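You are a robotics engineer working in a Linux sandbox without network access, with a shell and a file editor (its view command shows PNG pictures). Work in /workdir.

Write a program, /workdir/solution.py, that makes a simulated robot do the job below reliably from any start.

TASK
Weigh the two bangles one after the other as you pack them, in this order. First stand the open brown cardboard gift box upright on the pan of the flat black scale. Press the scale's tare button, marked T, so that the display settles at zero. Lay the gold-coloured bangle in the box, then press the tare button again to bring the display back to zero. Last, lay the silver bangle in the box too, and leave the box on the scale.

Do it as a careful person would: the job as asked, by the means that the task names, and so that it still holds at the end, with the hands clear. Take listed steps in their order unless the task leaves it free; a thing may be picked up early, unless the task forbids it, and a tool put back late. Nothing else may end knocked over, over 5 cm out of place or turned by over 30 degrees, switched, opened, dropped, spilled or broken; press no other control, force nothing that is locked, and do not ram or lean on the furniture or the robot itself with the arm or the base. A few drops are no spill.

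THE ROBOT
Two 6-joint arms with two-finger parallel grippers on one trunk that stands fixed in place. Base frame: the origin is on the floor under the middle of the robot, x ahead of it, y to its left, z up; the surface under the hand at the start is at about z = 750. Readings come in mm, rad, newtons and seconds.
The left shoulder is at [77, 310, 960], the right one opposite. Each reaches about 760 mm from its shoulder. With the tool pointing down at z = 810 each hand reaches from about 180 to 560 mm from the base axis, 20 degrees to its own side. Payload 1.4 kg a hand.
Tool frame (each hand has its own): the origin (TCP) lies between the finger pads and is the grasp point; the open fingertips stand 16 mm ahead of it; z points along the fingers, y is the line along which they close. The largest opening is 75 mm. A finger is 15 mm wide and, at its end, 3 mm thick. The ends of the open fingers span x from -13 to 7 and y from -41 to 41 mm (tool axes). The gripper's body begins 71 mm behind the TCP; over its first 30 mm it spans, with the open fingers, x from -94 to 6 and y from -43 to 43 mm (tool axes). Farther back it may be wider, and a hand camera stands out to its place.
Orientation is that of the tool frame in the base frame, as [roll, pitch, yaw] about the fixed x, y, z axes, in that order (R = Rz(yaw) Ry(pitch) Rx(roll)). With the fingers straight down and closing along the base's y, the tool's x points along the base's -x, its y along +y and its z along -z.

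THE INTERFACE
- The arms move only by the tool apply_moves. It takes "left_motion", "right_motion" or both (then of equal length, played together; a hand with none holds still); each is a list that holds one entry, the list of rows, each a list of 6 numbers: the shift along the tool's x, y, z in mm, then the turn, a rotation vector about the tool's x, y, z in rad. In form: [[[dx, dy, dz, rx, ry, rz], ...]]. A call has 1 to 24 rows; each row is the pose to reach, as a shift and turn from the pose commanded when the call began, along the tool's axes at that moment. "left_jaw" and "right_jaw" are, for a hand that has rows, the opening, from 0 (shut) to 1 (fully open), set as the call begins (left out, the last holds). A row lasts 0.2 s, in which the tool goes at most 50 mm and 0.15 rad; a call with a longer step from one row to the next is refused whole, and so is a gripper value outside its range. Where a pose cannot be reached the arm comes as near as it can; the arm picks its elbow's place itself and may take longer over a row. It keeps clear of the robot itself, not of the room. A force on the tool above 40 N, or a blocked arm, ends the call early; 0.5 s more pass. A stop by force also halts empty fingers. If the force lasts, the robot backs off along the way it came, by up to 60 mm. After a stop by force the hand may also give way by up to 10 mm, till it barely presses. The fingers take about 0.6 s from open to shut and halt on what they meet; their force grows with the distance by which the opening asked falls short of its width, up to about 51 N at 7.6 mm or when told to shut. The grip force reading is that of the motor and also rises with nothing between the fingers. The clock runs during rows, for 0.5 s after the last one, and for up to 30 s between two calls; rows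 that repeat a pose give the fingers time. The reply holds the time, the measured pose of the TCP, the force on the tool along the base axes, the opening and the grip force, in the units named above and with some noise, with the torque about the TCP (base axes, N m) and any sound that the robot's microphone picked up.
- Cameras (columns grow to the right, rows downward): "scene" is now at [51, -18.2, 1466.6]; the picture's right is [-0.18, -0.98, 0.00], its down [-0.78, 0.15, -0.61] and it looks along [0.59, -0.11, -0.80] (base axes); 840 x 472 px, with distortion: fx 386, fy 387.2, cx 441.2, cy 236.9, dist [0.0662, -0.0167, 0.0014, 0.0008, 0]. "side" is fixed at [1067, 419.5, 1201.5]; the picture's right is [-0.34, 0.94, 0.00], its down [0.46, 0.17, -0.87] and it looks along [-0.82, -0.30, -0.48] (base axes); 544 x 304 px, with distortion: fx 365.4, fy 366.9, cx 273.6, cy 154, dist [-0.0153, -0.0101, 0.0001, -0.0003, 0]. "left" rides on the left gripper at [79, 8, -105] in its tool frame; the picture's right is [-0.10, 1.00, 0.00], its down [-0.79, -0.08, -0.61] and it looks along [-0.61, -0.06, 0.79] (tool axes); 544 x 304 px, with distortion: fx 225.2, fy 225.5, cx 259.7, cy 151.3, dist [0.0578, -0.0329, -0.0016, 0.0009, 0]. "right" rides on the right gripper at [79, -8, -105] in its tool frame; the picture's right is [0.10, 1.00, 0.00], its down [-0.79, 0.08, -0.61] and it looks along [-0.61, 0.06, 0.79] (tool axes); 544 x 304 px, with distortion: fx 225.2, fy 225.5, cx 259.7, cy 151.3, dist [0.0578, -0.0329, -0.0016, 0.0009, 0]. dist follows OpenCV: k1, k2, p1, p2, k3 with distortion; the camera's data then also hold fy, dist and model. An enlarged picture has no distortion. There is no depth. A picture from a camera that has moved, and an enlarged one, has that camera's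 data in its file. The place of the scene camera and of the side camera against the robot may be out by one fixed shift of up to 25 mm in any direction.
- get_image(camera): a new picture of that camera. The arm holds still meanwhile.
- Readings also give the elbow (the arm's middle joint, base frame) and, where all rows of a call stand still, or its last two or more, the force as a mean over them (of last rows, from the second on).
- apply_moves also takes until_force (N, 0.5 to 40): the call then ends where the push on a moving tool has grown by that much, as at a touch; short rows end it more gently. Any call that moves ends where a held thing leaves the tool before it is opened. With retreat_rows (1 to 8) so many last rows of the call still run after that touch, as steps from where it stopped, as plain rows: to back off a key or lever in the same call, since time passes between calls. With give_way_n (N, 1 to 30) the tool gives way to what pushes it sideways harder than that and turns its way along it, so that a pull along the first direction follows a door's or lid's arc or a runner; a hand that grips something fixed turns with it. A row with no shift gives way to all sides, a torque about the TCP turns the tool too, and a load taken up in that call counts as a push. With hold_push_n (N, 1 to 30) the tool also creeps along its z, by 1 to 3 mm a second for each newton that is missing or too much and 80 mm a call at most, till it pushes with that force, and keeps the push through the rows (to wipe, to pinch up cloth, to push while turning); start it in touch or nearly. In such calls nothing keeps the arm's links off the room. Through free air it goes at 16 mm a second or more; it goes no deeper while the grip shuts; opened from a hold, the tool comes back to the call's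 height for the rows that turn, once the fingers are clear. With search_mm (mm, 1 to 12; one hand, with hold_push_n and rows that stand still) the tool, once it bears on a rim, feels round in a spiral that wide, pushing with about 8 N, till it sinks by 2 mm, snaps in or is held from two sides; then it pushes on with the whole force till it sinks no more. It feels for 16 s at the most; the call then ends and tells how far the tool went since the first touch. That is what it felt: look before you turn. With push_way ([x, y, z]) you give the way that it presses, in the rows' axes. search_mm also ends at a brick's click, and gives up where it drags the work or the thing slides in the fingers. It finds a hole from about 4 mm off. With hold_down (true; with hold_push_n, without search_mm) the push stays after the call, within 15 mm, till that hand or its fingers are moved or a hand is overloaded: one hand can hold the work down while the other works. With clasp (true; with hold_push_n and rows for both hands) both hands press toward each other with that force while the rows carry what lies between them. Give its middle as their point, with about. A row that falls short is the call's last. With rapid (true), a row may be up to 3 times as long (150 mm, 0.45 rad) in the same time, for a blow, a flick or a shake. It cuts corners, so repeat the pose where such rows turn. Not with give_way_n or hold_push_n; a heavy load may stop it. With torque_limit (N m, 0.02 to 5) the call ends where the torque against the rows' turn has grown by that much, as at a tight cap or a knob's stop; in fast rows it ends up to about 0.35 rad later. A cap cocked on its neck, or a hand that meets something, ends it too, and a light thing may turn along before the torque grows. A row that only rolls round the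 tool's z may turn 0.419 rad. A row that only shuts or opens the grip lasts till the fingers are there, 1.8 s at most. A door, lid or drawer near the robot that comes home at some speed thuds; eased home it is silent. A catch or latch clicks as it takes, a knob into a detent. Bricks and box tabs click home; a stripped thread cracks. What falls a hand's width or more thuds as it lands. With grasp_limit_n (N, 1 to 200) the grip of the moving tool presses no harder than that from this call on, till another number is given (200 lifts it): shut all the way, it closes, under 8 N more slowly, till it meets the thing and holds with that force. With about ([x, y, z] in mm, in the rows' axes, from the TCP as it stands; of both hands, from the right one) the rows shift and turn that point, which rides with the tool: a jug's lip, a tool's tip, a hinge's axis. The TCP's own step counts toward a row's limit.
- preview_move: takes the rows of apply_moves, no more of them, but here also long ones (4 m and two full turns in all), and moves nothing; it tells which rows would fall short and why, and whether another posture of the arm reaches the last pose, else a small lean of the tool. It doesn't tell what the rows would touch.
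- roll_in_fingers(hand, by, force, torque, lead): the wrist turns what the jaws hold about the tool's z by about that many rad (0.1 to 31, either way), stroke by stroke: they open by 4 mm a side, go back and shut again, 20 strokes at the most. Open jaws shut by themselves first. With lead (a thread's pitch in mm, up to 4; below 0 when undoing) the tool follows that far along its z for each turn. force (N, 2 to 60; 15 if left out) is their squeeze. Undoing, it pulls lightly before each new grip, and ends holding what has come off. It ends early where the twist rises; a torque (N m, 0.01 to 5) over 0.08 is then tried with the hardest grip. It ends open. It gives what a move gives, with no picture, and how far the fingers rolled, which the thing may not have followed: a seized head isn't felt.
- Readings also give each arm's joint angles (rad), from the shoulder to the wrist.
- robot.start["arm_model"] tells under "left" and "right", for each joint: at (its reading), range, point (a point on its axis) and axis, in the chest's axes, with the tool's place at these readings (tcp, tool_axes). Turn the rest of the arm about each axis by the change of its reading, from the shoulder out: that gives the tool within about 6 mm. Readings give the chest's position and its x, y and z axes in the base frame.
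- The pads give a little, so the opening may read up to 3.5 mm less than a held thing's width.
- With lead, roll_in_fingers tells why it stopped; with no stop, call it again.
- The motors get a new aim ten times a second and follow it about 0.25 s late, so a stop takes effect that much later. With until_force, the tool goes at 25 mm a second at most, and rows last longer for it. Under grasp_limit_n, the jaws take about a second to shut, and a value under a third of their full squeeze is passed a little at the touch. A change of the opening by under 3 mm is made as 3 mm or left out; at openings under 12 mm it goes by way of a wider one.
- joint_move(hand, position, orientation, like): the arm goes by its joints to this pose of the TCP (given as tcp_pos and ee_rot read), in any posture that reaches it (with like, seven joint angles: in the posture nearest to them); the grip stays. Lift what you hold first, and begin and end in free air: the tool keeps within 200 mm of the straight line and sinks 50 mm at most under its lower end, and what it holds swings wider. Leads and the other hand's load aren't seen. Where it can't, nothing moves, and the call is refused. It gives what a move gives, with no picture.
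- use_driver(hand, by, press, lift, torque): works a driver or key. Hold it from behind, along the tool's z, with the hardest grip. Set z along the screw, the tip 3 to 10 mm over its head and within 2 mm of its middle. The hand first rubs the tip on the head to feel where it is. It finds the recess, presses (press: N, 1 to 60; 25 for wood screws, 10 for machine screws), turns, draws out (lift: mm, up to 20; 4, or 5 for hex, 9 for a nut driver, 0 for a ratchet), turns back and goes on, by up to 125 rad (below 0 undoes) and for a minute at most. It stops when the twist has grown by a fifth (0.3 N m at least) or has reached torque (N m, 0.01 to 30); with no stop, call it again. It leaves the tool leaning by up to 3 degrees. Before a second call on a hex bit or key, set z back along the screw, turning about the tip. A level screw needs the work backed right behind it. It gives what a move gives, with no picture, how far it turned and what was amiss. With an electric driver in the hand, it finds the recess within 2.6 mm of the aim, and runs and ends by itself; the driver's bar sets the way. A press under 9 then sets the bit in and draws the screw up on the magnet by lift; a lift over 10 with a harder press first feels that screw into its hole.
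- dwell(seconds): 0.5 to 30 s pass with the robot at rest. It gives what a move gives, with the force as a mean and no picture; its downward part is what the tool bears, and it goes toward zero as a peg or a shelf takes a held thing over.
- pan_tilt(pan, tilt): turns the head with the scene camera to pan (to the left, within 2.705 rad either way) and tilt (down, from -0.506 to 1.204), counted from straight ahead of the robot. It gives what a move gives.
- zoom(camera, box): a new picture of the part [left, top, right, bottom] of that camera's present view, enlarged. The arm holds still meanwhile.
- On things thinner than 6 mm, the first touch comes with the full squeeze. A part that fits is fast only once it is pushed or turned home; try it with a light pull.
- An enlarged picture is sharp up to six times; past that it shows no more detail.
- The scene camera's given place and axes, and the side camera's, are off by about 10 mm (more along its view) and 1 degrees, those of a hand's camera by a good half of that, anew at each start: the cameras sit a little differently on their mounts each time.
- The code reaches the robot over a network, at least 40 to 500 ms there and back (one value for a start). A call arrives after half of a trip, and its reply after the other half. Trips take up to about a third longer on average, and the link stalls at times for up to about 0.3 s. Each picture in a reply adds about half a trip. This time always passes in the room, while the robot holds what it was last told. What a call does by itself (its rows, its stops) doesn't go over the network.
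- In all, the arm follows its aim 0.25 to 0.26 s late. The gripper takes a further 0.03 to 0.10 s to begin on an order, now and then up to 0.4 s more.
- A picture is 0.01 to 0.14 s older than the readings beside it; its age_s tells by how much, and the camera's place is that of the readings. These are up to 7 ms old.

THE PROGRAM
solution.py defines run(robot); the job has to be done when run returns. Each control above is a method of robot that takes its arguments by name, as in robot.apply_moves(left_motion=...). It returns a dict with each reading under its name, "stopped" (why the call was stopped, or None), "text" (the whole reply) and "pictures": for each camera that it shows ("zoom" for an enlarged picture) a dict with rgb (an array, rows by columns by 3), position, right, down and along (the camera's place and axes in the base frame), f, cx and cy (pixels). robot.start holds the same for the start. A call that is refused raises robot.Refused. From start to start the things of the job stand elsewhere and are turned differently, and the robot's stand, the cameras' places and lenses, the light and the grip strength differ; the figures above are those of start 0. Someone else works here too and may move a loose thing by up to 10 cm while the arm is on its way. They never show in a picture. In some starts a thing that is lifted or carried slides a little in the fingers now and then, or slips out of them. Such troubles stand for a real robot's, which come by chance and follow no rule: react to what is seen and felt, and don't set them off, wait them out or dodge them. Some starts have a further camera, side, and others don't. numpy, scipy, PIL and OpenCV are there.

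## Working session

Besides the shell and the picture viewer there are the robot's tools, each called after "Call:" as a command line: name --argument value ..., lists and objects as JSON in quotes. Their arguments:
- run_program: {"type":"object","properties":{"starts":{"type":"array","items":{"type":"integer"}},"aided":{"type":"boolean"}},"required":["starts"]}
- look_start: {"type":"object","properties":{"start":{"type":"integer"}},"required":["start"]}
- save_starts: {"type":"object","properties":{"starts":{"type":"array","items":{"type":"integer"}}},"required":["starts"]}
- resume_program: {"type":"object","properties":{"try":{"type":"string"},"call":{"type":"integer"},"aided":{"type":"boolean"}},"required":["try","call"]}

Start 0 reads:
clock: 0.0
left_tcp_pos: [352.5, 500.6, 931.2]
left_ee_rot: [3.131, -0.005, -3.14]
left_force: [-0.4, 0.4, 0.4]
left_moment: [0.01, -0.02, 0.01]
left_width: 75.1
left_grasp_force: 0.1
left_joint angles: [-0.532, 0.475, 0.0, 1.429, 1.237, 1.583, -0.531]
left_elbow: [181.3, 370.9, 1194.9]
right_tcp_pos: [357.4, -233.1, 934.4]
right_ee_rot: [3.136, -0.004, -3.142]
right_force: [-0.4, 0.8, -0.5]
right_moment: [-0.01, -0.02, -0.04]
right_width: 75.1
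right_grasp_force: 0.1
right_joint angles: [0.19, 0.304, 0.0, 1.656, 1.183, 1.566, 0.192]
right_elbow: [156.9, -280.8, 1212.0]
chest position: [-0.1, 0.0, 959.9]
chest axes: [[1.0, 0.0, 0.0], [0.0, 1.0, 0.0], [0.0, 0.0, 1.0]]
head pan, tilt: [-0.185, 0.92]
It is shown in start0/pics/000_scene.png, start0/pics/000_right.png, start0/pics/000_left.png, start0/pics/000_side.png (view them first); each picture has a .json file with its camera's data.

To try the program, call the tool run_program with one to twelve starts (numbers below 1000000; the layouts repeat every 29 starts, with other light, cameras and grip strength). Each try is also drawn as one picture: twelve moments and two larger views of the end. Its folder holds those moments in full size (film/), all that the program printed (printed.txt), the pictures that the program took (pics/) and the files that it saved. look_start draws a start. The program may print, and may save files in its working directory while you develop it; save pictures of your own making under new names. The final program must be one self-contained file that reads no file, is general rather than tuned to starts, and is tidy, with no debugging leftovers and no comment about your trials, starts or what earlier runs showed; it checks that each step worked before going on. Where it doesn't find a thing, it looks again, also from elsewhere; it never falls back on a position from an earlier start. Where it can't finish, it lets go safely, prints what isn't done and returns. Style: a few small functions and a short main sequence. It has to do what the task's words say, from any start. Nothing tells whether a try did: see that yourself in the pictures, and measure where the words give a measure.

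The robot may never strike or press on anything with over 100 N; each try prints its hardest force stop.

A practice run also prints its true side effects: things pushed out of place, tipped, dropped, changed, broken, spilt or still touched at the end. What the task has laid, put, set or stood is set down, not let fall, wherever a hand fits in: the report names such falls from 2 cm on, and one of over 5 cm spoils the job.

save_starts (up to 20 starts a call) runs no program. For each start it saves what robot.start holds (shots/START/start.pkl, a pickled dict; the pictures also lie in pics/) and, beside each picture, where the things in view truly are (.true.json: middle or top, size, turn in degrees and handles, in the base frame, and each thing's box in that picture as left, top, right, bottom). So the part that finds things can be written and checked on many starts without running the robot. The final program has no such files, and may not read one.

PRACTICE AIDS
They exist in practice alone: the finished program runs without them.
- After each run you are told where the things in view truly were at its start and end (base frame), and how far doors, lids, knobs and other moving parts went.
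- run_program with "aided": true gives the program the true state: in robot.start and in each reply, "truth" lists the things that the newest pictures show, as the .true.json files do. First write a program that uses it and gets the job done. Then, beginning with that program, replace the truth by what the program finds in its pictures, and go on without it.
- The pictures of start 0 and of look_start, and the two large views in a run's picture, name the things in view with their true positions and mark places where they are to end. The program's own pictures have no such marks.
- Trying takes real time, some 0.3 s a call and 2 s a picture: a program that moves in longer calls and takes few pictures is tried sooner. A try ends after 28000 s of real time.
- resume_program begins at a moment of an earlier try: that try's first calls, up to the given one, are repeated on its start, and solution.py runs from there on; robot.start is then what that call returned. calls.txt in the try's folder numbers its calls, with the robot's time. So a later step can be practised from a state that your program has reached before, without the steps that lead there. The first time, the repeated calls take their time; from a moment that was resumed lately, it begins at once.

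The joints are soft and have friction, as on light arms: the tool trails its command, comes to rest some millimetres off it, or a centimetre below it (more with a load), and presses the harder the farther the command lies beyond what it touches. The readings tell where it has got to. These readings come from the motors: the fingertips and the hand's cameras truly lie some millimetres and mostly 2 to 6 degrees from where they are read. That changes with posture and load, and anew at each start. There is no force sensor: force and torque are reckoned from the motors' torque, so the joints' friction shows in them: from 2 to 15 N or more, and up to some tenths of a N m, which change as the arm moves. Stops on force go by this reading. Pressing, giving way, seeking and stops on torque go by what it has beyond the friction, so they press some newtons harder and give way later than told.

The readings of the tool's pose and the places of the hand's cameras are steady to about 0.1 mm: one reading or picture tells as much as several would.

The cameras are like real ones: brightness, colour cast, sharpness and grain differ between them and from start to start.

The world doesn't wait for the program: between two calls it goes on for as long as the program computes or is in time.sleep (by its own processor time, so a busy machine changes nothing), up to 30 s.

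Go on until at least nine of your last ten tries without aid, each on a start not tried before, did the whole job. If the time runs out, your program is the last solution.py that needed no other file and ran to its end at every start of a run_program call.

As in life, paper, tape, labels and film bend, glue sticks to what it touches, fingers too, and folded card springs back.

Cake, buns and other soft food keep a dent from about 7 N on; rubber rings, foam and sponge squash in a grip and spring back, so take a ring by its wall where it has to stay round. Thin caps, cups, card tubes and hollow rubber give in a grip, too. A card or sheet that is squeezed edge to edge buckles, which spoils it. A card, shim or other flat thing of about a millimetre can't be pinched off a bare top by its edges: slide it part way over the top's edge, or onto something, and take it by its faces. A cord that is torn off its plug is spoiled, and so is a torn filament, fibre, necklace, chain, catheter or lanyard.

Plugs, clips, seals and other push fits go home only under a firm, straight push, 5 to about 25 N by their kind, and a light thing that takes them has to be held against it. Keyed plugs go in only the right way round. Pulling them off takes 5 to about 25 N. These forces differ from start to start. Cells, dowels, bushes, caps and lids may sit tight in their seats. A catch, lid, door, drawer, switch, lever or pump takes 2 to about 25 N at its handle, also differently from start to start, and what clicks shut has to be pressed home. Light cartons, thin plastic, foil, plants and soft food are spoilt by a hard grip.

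```bash
cd /workdir; ls -laR . | head -50; cat start0/pics/*.json; nproc; free -g; python3 -c "import cv2, scipy, numpy, sys; print(cv2.__version__, scipy.__version__, numpy.__version__, sys.version)"; pip list 2>/dev/null
```

```text
.:
total 16
drwxr-xr-x  4 agent agent 4096 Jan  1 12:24 .
drwxr-xr-x 22 root  root  4096 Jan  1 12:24 ..
drwxr-xr-x  2 agent agent 4096 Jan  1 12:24 pics
drwxr-xr-x  3 agent agent 4096 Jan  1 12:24 start0

./pics:
total 8
drwxr-xr-x 2 agent agent 4096 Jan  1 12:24 .
drwxr-xr-x 4 agent agent 4096 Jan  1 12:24 ..

./start0:
total 12
drwxr-xr-x 3 agent agent 4096 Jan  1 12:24 .
drwxr-xr-x 4 agent agent 4096 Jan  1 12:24 ..
drwxr-xr-x 2 agent agent 4096 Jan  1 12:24 pics

./start0/pics:
total 1268
drwxr-xr-x 2 agent agent   4096 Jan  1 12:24 .
drwxr-xr-x 3 agent agent   4096 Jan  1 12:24 ..
-rw-r--r-- 1 agent agent    274 Jan  1  1970 000_left.json
-rw-r--r-- 1 agent agent 259778 Jan  1  1970 000_left.png
-rw-r--r-- 1 agent agent    273 Jan  1  1970 000_right.json
-rw-r--r-- 1 agent agent 213569 Jan  1  1970 000_right.png
-rw-r--r-- 1 agent agent    272 Jan  1  1970 000_scene.json
-rw-r--r-- 1 agent agent 533606 Jan  1  1970 000_scene.png
-rw-r--r-- 1 agent agent    275 Jan  1  1970 000_side.json
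-rw-r--r-- 1 agent agent 256840 Jan  1  1970 000_side.png
{"position": [273.2, 507.0, 1036.5], "right": [0.0925, 0.9956, 0.011], "down": [0.7906, -0.0801, 0.607], "along": [0.6054, -0.0475, -0.7945], "f": 225.2, "cx": 259.7, "cy": 151.3, "fy": 225.5, "dist": [0.0578, -0.0329, -0.0016, 0.0009, 0], "model": "radial", "age_s": 0.041}{"position": [278.5, -240.2, 1039.6], "right": [-0.0992, 0.995, 0.0069], "down": [0.7886, 0.0744, 0.6104], "along": [0.6069, 0.066, -0.792], "f": 225.2, "cx": 259.7, "cy": 151.3, "fy": 225.5, "dist": [0.0578, -0.0329, -0.0016, 0.0009, 0], "model": "radial", "age_s": 0.029}{"position": [51.0, -18.2, 1466.6], "right": [-0.1845, -0.9828, 0.0], "down": [-0.7823, 0.1469, -0.6053], "along": [0.595, -0.1117, -0.796], "f": 386.0, "cx": 441.2, "cy": 236.9, "fy": 387.2, "dist": [0.0662, -0.0167, 0.0014, 0.0008, 0], "model": "radial", "age_s": 0.039}{"position": [1067.0, 419.5, 1201.5], "right": [-0.344, 0.939, 0.0], "down": [0.4552, 0.1667, -0.8746], "along": [-0.8213, -0.3009, -0.4848], "f": 365.4, "cx": 273.6, "cy": 154.0, "fy": 366.9, "dist": [-0.0153, -0.0101, 0.0001, -0.0003, 0], "model": "radial", "age_s": 0.101}2
               total        used        free      shared  buff/cache   available
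Mem:               3           0           3           0           0           3
Swap:              0           0           0
4.12.0 1.16.1 2.3.5 3.13.15 (main, Aug  5 2026, 12:25:43) [GCC 15.3.0]
```

View /workdir/start0/pics/000_scene.png

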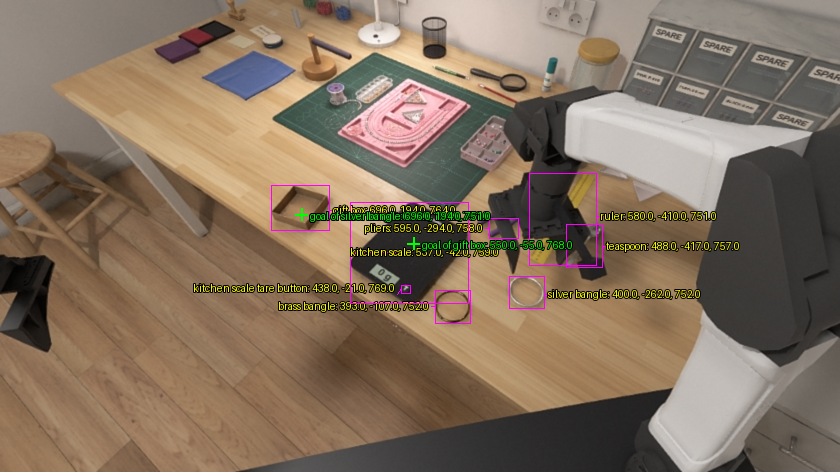

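View /workdir/start0/pics/000_right.png

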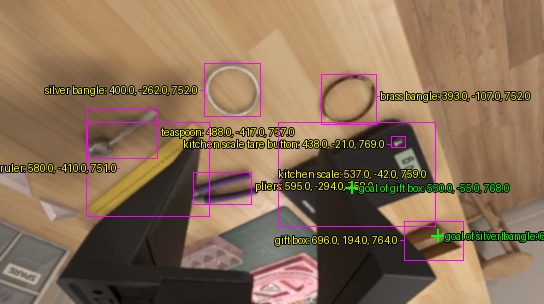

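View /workdir/start0/pics/000_left.png

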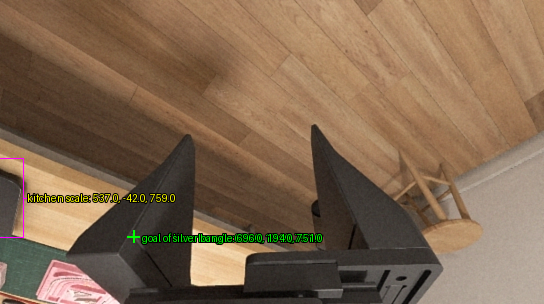

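View /workdir/start0/pics/000_side.png

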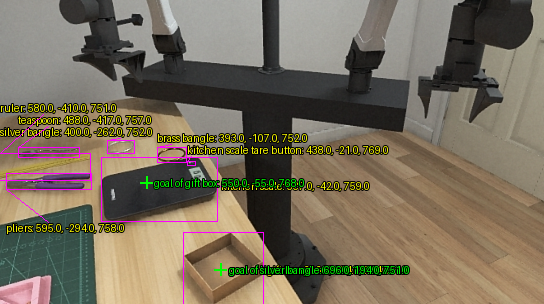

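Call:
save_starts --starts '[0,1,2,3,4,5,6,7,8,9,10,11,12,13,14,15,16,17,18,19]'

```text
shots/0: start.pkl, pics/000_scene.true.json, pics/000_right.true.json, pics/000_left.true.json, pics/000_side.true.json
shots/1: start.pkl, pics/000_scene.true.json, pics/000_right.true.json, pics/000_left.true.json, pics/000_side.true.json
shots/2: start.pkl, pics/000_scene.true.json, pics/000_right.true.json, pics/000_left.true.json, pics/000_side.true.json
shots/3: start.pkl, pics/000_scene.true.json, pics/000_right.true.json, pics/000_left.true.json, pics/000_side.true.json
shots/4: start.pkl, pics/000_scene.true.json, pics/000_right.true.json, pics/000_left.true.json, pics/000_side.true.json
shots/5: start.pkl, pics/000_scene.true.json, pics/000_right.true.json, pics/000_left.true.json, pics/000_side.true.json
shots/6: start.pkl, pics/000_scene.true.json, pics/000_right.true.json, pics/000_left.true.json, pics/000_side.true.json
shots/7: start.pkl, pics/000_scene.true.json, pics/000_right.true.json, pics/000_left.true.json, pics/000_side.true.json
shots/8: start.pkl, pics/000_scene.true.json, pics/000_right.true.json, pics/000_left.true.json, pics/000_side.true.json
shots/9: start.pkl, pics/000_scene.true.json, pics/000_right.true.json, pics/000_left.true.json, pics/000_side.true.json
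shots/10: start.pkl, pics/000_scene.true.json, pics/000_right.true.json, pics/000_left.true.json, pics/000_side.true.json
shots/11: start.pkl, pics/000_scene.true.json, pics/000_right.true.json, pics/000_left.true.json, pics/000_side.true.json
shots/12: start.pkl, pics/000_scene.true.json, pics/000_right.true.json, pics/000_left.true.json, pics/000_side.true.json
shots/13: start.pkl, pics/000_scene.true.json, pics/000_right.true.json, pics/000_left.true.json, pics/000_side.true.json
shots/14: start.pkl, pics/000_scene.true.json, pics/000_right.true.json, pics/000_left.true.json, pics/000_side.true.json
shots/15: start.pkl, pics/000_scene.true.json, pics/000_right.true.json, pics/000_left.true.json, pics/000_side.true.json
shots/16: start.pkl, pics/000_scene.true.json, pics/000_right.true.json, pics/000_left.true.json, pics/000_side.true.json
shots/17: start.pkl, pics/000_scene.true.json, pics/000_right.true.json, pics/000_left.true.json, pics/000_side.true.json
shots/18: start.pkl, pics/000_scene.true.json, pics/000_right.true.json, pics/000_left.true.json, pics/000_side.true.json
shots/19: start.pkl, pics/000_scene.true.json, pics/000_right.true.json, pics/000_left.true.json, pics/000_side.true.json
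```

```bash
cd /workdir; ls -R shots/0; cat shots/0/pics/000_scene.true.json; python3 -c "
import pickle
s=pickle.load(open('shots/0/start.pkl','rb'))
for k,v in s.items():
    if k=='pictures':
        for c,p in v.items(): print(c,{a:(b if a!='rgb' else b.shape) for a,b in p.items()})
    else: print(k,repr(v))
"
```

```text
shots/0:
pics
start.pkl

shots/0/pics:
000_left.json
000_left.png
000_left.true.json
000_right.json
000_right.png
000_right.true.json
000_scene.json
000_scene.png
000_scene.true.json
000_side.json
000_side.png
000_side.true.json
{"time_s": 0.0, "things": [{"name": "gift box", "centre": [696.0, 194.0, 764.0], "size": [90.0, 90.0, 28.0], "yaw": -31.0, "tilt": 0, "foot_top_z": [750.0, 778.0], "box": [271, 185, 329, 230]}, {"name": "kitchen scale pan", "top": [550.0, -55.0, 768.0], "size": [146.0, 140.0], "yaw": -135.0}, {"name": "kitchen scale tare button", "centre": [438.0, -21.0, 769.0], "handles": [[438.0, -21.0, 771.0]], "moves": "slides", "axis": [0.0, 0.0, -1.0], "now": -0.0, "shut_open": [0.0, 2.0], "box": [401, 285, 410, 293]}, {"name": "brass bangle", "centre": [393.0, -107.0, 752.0], "size": [74.0, 74.0, 7.0], "yaw": -142.0, "tilt": 0, "foot_top_z": [749.0, 756.0], "box": [435, 290, 470, 323]}, {"name": "gift box", "top": [696.0, 194.0, 751.0], "size": [84.0, 84.0], "yaw": -31.0}, {"name": "silver bangle", "centre": [400.0, -262.0, 752.0], "size": [74.0, 74.0, 7.0], "yaw": -135.0, "tilt": 0, "foot_top_z": [749.0, 756.0], "box": [509, 276, 544, 308]}, {"name": "pliers", "centre": [595.0, -294.0, 758.0], "size": [173.0, 40.0, 16.0], "yaw": -65.0, "tilt": 1, "foot_top_z": [748.0, 767.0], "handles": [[584.0, -254.0, 757.0]], "box": [489, 218, 518, 238]}, {"name": "teaspoon", "centre": [488.0, -417.0, 757.0], "size": [140.0, 29.0, 14.0], "yaw":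 -50.0, "tilt": 0, "foot_top_z": [750.0, 764.0], "handles": [[475.0, -402.0, 757.0]], "box": [566, 224, 602, 267]}, {"name": "kitchen scale", "centre": [537.0, -42.0, 759.0], "size": [170.0, 220.0, 18.0], "yaw": -135.0, "tilt": 0, "foot_top_z": [750.0, 768.0], "box": [350, 202, 468, 303]}, {"name": "ruler", "centre": [580.0, -410.0, 751.0], "size": [312.0, 34.0, 3.0], "yaw": -43.0, "tilt": 0, "foot_top_z": [750.0, 753.0], "box": [529, 173, 596, 265]}]}stopped None
text 'clock: 0.0\nleft_tcp_pos: [352.5, 500.6, 931.2]\nleft_ee_rot: [3.131, -0.005, -3.14]\nleft_force: [-0.4, 0.4, 0.4]\nleft_moment: [0.01, -0.02, 0.01]\nleft_width: 75.1\nleft_grasp_force: 0.1\nleft_joint angles: [-0.532, 0.475, 0.0, 1.429, 1.237, 1.583, -0.531]\nleft_elbow: [181.3, 370.9, 1194.9]\nright_tcp_pos: [357.4, -233.1, 934.4]\nright_ee_rot: [3.136, -0.004, -3.142]\nright_force: [-0.4, 0.8, -0.5]\nright_moment: [-0.01, -0.02, -0.04]\nright_width: 75.1\nright_grasp_force: 0.1\nright_joint angles: [0.19, 0.304, 0.0, 1.656, 1.183, 1.566, 0.192]\nright_elbow: [156.9, -280.8, 1212.0]\nchest position: [-0.1, 0.0, 959.9]\nchest axes: [[1.0, 0.0, 0.0], [0.0, 1.0, 0.0], [0.0, 0.0, 1.0]]\nhead pan, tilt: [-0.185, 0.92]'
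clock 0.0
left_tcp_pos [352.5, 500.6, 931.2]
left_ee_rot [3.131, -0.005, -3.14]
left_force [-0.4, 0.4, 0.4]
left_moment [0.01, -0.02, 0.01]
left_width 75.1
left_grasp_force 0.1
left_joint angles [-0.532, 0.475, 0.0, 1.429, 1.237, 1.583, -0.531]
left_elbow [181.3, 370.9, 1194.9]
right_tcp_pos [357.4, -233.1, 934.4]
right_ee_rot [3.136, -0.004, -3.142]
right_force [-0.4, 0.8, -0.5]
right_moment [-0.01, -0.02, -0.04]
right_width 75.1
right_grasp_force 0.1
right_joint angles [0.19, 0.304, 0.0, 1.656, 1.183, 1.566, 0.192]
right_elbow [156.9, -280.8, 1212.0]
chest position [-0.1, 0.0, 959.9]
chest axes [[1.0, 0.0, 0.0], [0.0, 1.0, 0.0], [0.0, 0.0, 1.0]]
head pan, tilt [-0.185, 0.92]
scene {'position': array([  51. ,  -18.2, 1466.6]), 'right': array([-0.1845, -0.9828,  0.    ]), 'down': array([-0.7823,  0.1469, -0.6053]), 'along': array([ 0.595 , -0.1117, -0.796 ]), 'f': 386.0, 'cx': 441.2, 'cy': 236.9, 'fy': 387.2, 'dist': array([ 0.0662, -0.0167,  0.0014,  0.0008,  0.    ]), 'model': 'radial', 'age_s': 0.039, 'rgb': (472, 840, 3)}
right {'position': array([ 278.5, -240.2, 1039.6]), 'right': array([-0.0992,  0.995 ,  0.0069]), 'down': array([0.7886, 0.0744, 0.6104]), 'along': array([ 0.6069,  0.066 , -0.792 ]), 'f': 225.2, 'cx': 259.7, 'cy': 151.3, 'fy': 225.5, 'dist': array([ 0.0578, -0.0329, -0.0016,  0.0009,  0.    ]), 'model': 'radial', 'age_s': 0.029, 'rgb': (304, 544, 3)}
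left {'position': array([ 273.2,  507. , 1036.5]), 'right': array([0.0925, 0.9956, 0.011 ]), 'down': array([ 0.7906, -0.0801,  0.607 ]), 'along': array([ 0.6054, -0.0475, -0.7945]), 'f': 225.2, 'cx': 259.7, 'cy': 151.3, 'fy': 225.5, 'dist': array([ 0.0578, -0.0329, -0.0016,  0.0009,  0.    ]), 'model': 'radial', 'age_s': 0.041, 'rgb': (304, 544, 3)}
side {'position': array([1067. ,  419.5, 1201.5]), 'right': array([-0.344,  0.939,  0.   ]), 'down': array([ 0.4552,  0.1667, -0.8746]), 'along': array([-0.8213, -0.3009, -0.4848]), 'f': 365.4, 'cx': 273.6, 'cy': 154.0, 'fy': 366.9, 'dist': array([-0.0153, -0.0101,  0.0001, -0.0003,  0.    ]), 'model': 'radial', 'age_s': 0.101, 'rgb': (304, 544, 3)}
arm_model {'left': {'at': [-0.53285, 0.47473, 0.0, 1.42925, 1.23691, 1.58249, -0.53041], 'range': [[-2.58309, 3.01942], [-1.53589, 2.05949], [0.0, 0.0], [0.03491, 3.05433], [-1.53589, 1.53589], [0.03491, 3.10669], [-2.05949, 2.05949]], 'point': [[60.0, 300.0, -40.9], [77.2, 310.1, 0.0], [77.2, 310.1, 0.0], [181.2, 371.4, 234.8], [397.5, 499.0, 211.4], [431.6, 519.1, 137.4], [397.4, 499.4, 102.1]], 'axis': [[0.0, 0.0, -1.0], [-0.508, 0.8614, 0.0], [0.0, 0.0, 0.0], [-0.508, 0.8614, 0.0], [-0.508, 0.8614, 0.0], [0.8614, 0.508, 0.0007], [0.0053, -0.0104, 0.9999]], 'slides': [False, False, False, False, False, False, False], 'tcp': [352.7, 500.7, -28.7], 'tool_axes': [[-1.0, -0.0025, 0.0052], [-0.0025, 0.9999, 0.0104], [-0.0053, 0.0104, -0.9999]]}, 'right': {'at': [0.19094, 0.30299, 0.0, 1.65719, 1.18316, 1.56469, 0.19164], 'range': [[-2.58309, 3.01942], [-1.53589, 2.05949], [0.0, 0.0], [0.03491, 3.05433], [-1.53589, 1.53589], [0.03491, 3.10669], [-2.05949, 2.05949]], 'point': [[60.0, -300.0, -40.9], [79.6, -296.2, 0.0], [79.6, -296.2, 0.0], [157.0, -281.2, 252.0], [401.9, -233.9, 214.5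], [440.5, -226.4, 140.4], [401.7, -233.7, 105.2]], 'axis': [[0.0, 0.0, 1.0], [-0.1898, 0.9818, 0.0], [0.0, 0.0, 0.0], [-0.1898, 0.9818, 0.0], [-0.1898, 0.9818, 0.0], [-0.9818, -0.1898, 0.0018], [-0.0029, 0.0056, -1.0]], 'slides': [False, False, False, False, False, False, False], 'tcp': [357.3, -233.0, -25.7], 'tool_axes': [[-1.0, 0.0007, 0.0029], [0.0007, 1.0, 0.0056], [-0.0029, 0.0056, -1.0]]}}
```

Call:
save_starts --starts '[20,21,22,23,24,25,26,27,28,29,30,31,32,33,34,35,36,37,38,39]'

```text
shots/20: start.pkl, pics/000_scene.true.json, pics/000_right.true.json, pics/000_left.true.json, pics/000_side.true.json
shots/21: start.pkl, pics/000_scene.true.json, pics/000_right.true.json, pics/000_left.true.json, pics/000_side.true.json
shots/22: start.pkl, pics/000_scene.true.json, pics/000_right.true.json, pics/000_left.true.json, pics/000_side.true.json
shots/23: start.pkl, pics/000_scene.true.json, pics/000_right.true.json, pics/000_left.true.json, pics/000_side.true.json
shots/24: start.pkl, pics/000_scene.true.json, pics/000_right.true.json, pics/000_left.true.json, pics/000_side.true.json
shots/25: start.pkl, pics/000_scene.true.json, pics/000_right.true.json, pics/000_left.true.json, pics/000_side.true.json
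shots/26: start.pkl, pics/000_scene.true.json, pics/000_right.true.json, pics/000_left.true.json, pics/000_side.true.json
shots/27: start.pkl, pics/000_scene.true.json, pics/000_right.true.json, pics/000_left.true.json, pics/000_side.true.json
shots/28: start.pkl, pics/000_scene.true.json, pics/000_right.true.json, pics/000_left.true.json, pics/000_side.true.json
shots/29: start.pkl, pics/000_scene.true.json, pics/000_right.true.json, pics/000_left.true.json, pics/000_side.true.json
shots/30: start.pkl, pics/000_scene.true.json, pics/000_right.true.json, pics/000_left.true.json, pics/000_side.true.json
shots/31: start.pkl, pics/000_scene.true.json, pics/000_right.true.json, pics/000_left.true.json, pics/000_side.true.json
shots/32: start.pkl, pics/000_scene.true.json, pics/000_right.true.json, pics/000_left.true.json, pics/000_side.true.json
shots/33: start.pkl, pics/000_scene.true.json, pics/000_right.true.json, pics/000_left.true.json, pics/000_side.true.json
shots/34: start.pkl, pics/000_scene.true.json, pics/000_right.true.json, pics/000_left.true.json, pics/000_side.true.json
shots/35: start.pkl, pics/000_scene.true.json, pics/000_right.true.json, pics/000_left.true.json, pics/000_side.true.json
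shots/36: start.pkl, pics/000_scene.true.json, pics/000_right.true.json, pics/000_left.true.json, pics/000_side.true.json
shots/37: start.pkl, pics/000_scene.true.json, pics/000_right.true.json, pics/000_left.true.json, pics/000_side.true.json
shots/38: start.pkl, pics/000_scene.true.json, pics/000_right.true.json, pics/000_left.true.json, pics/000_side.true.json
shots/39: start.pkl, pics/000_scene.true.json, pics/000_right.true.json, pics/000_left.true.json, pics/000_side.true.json
```

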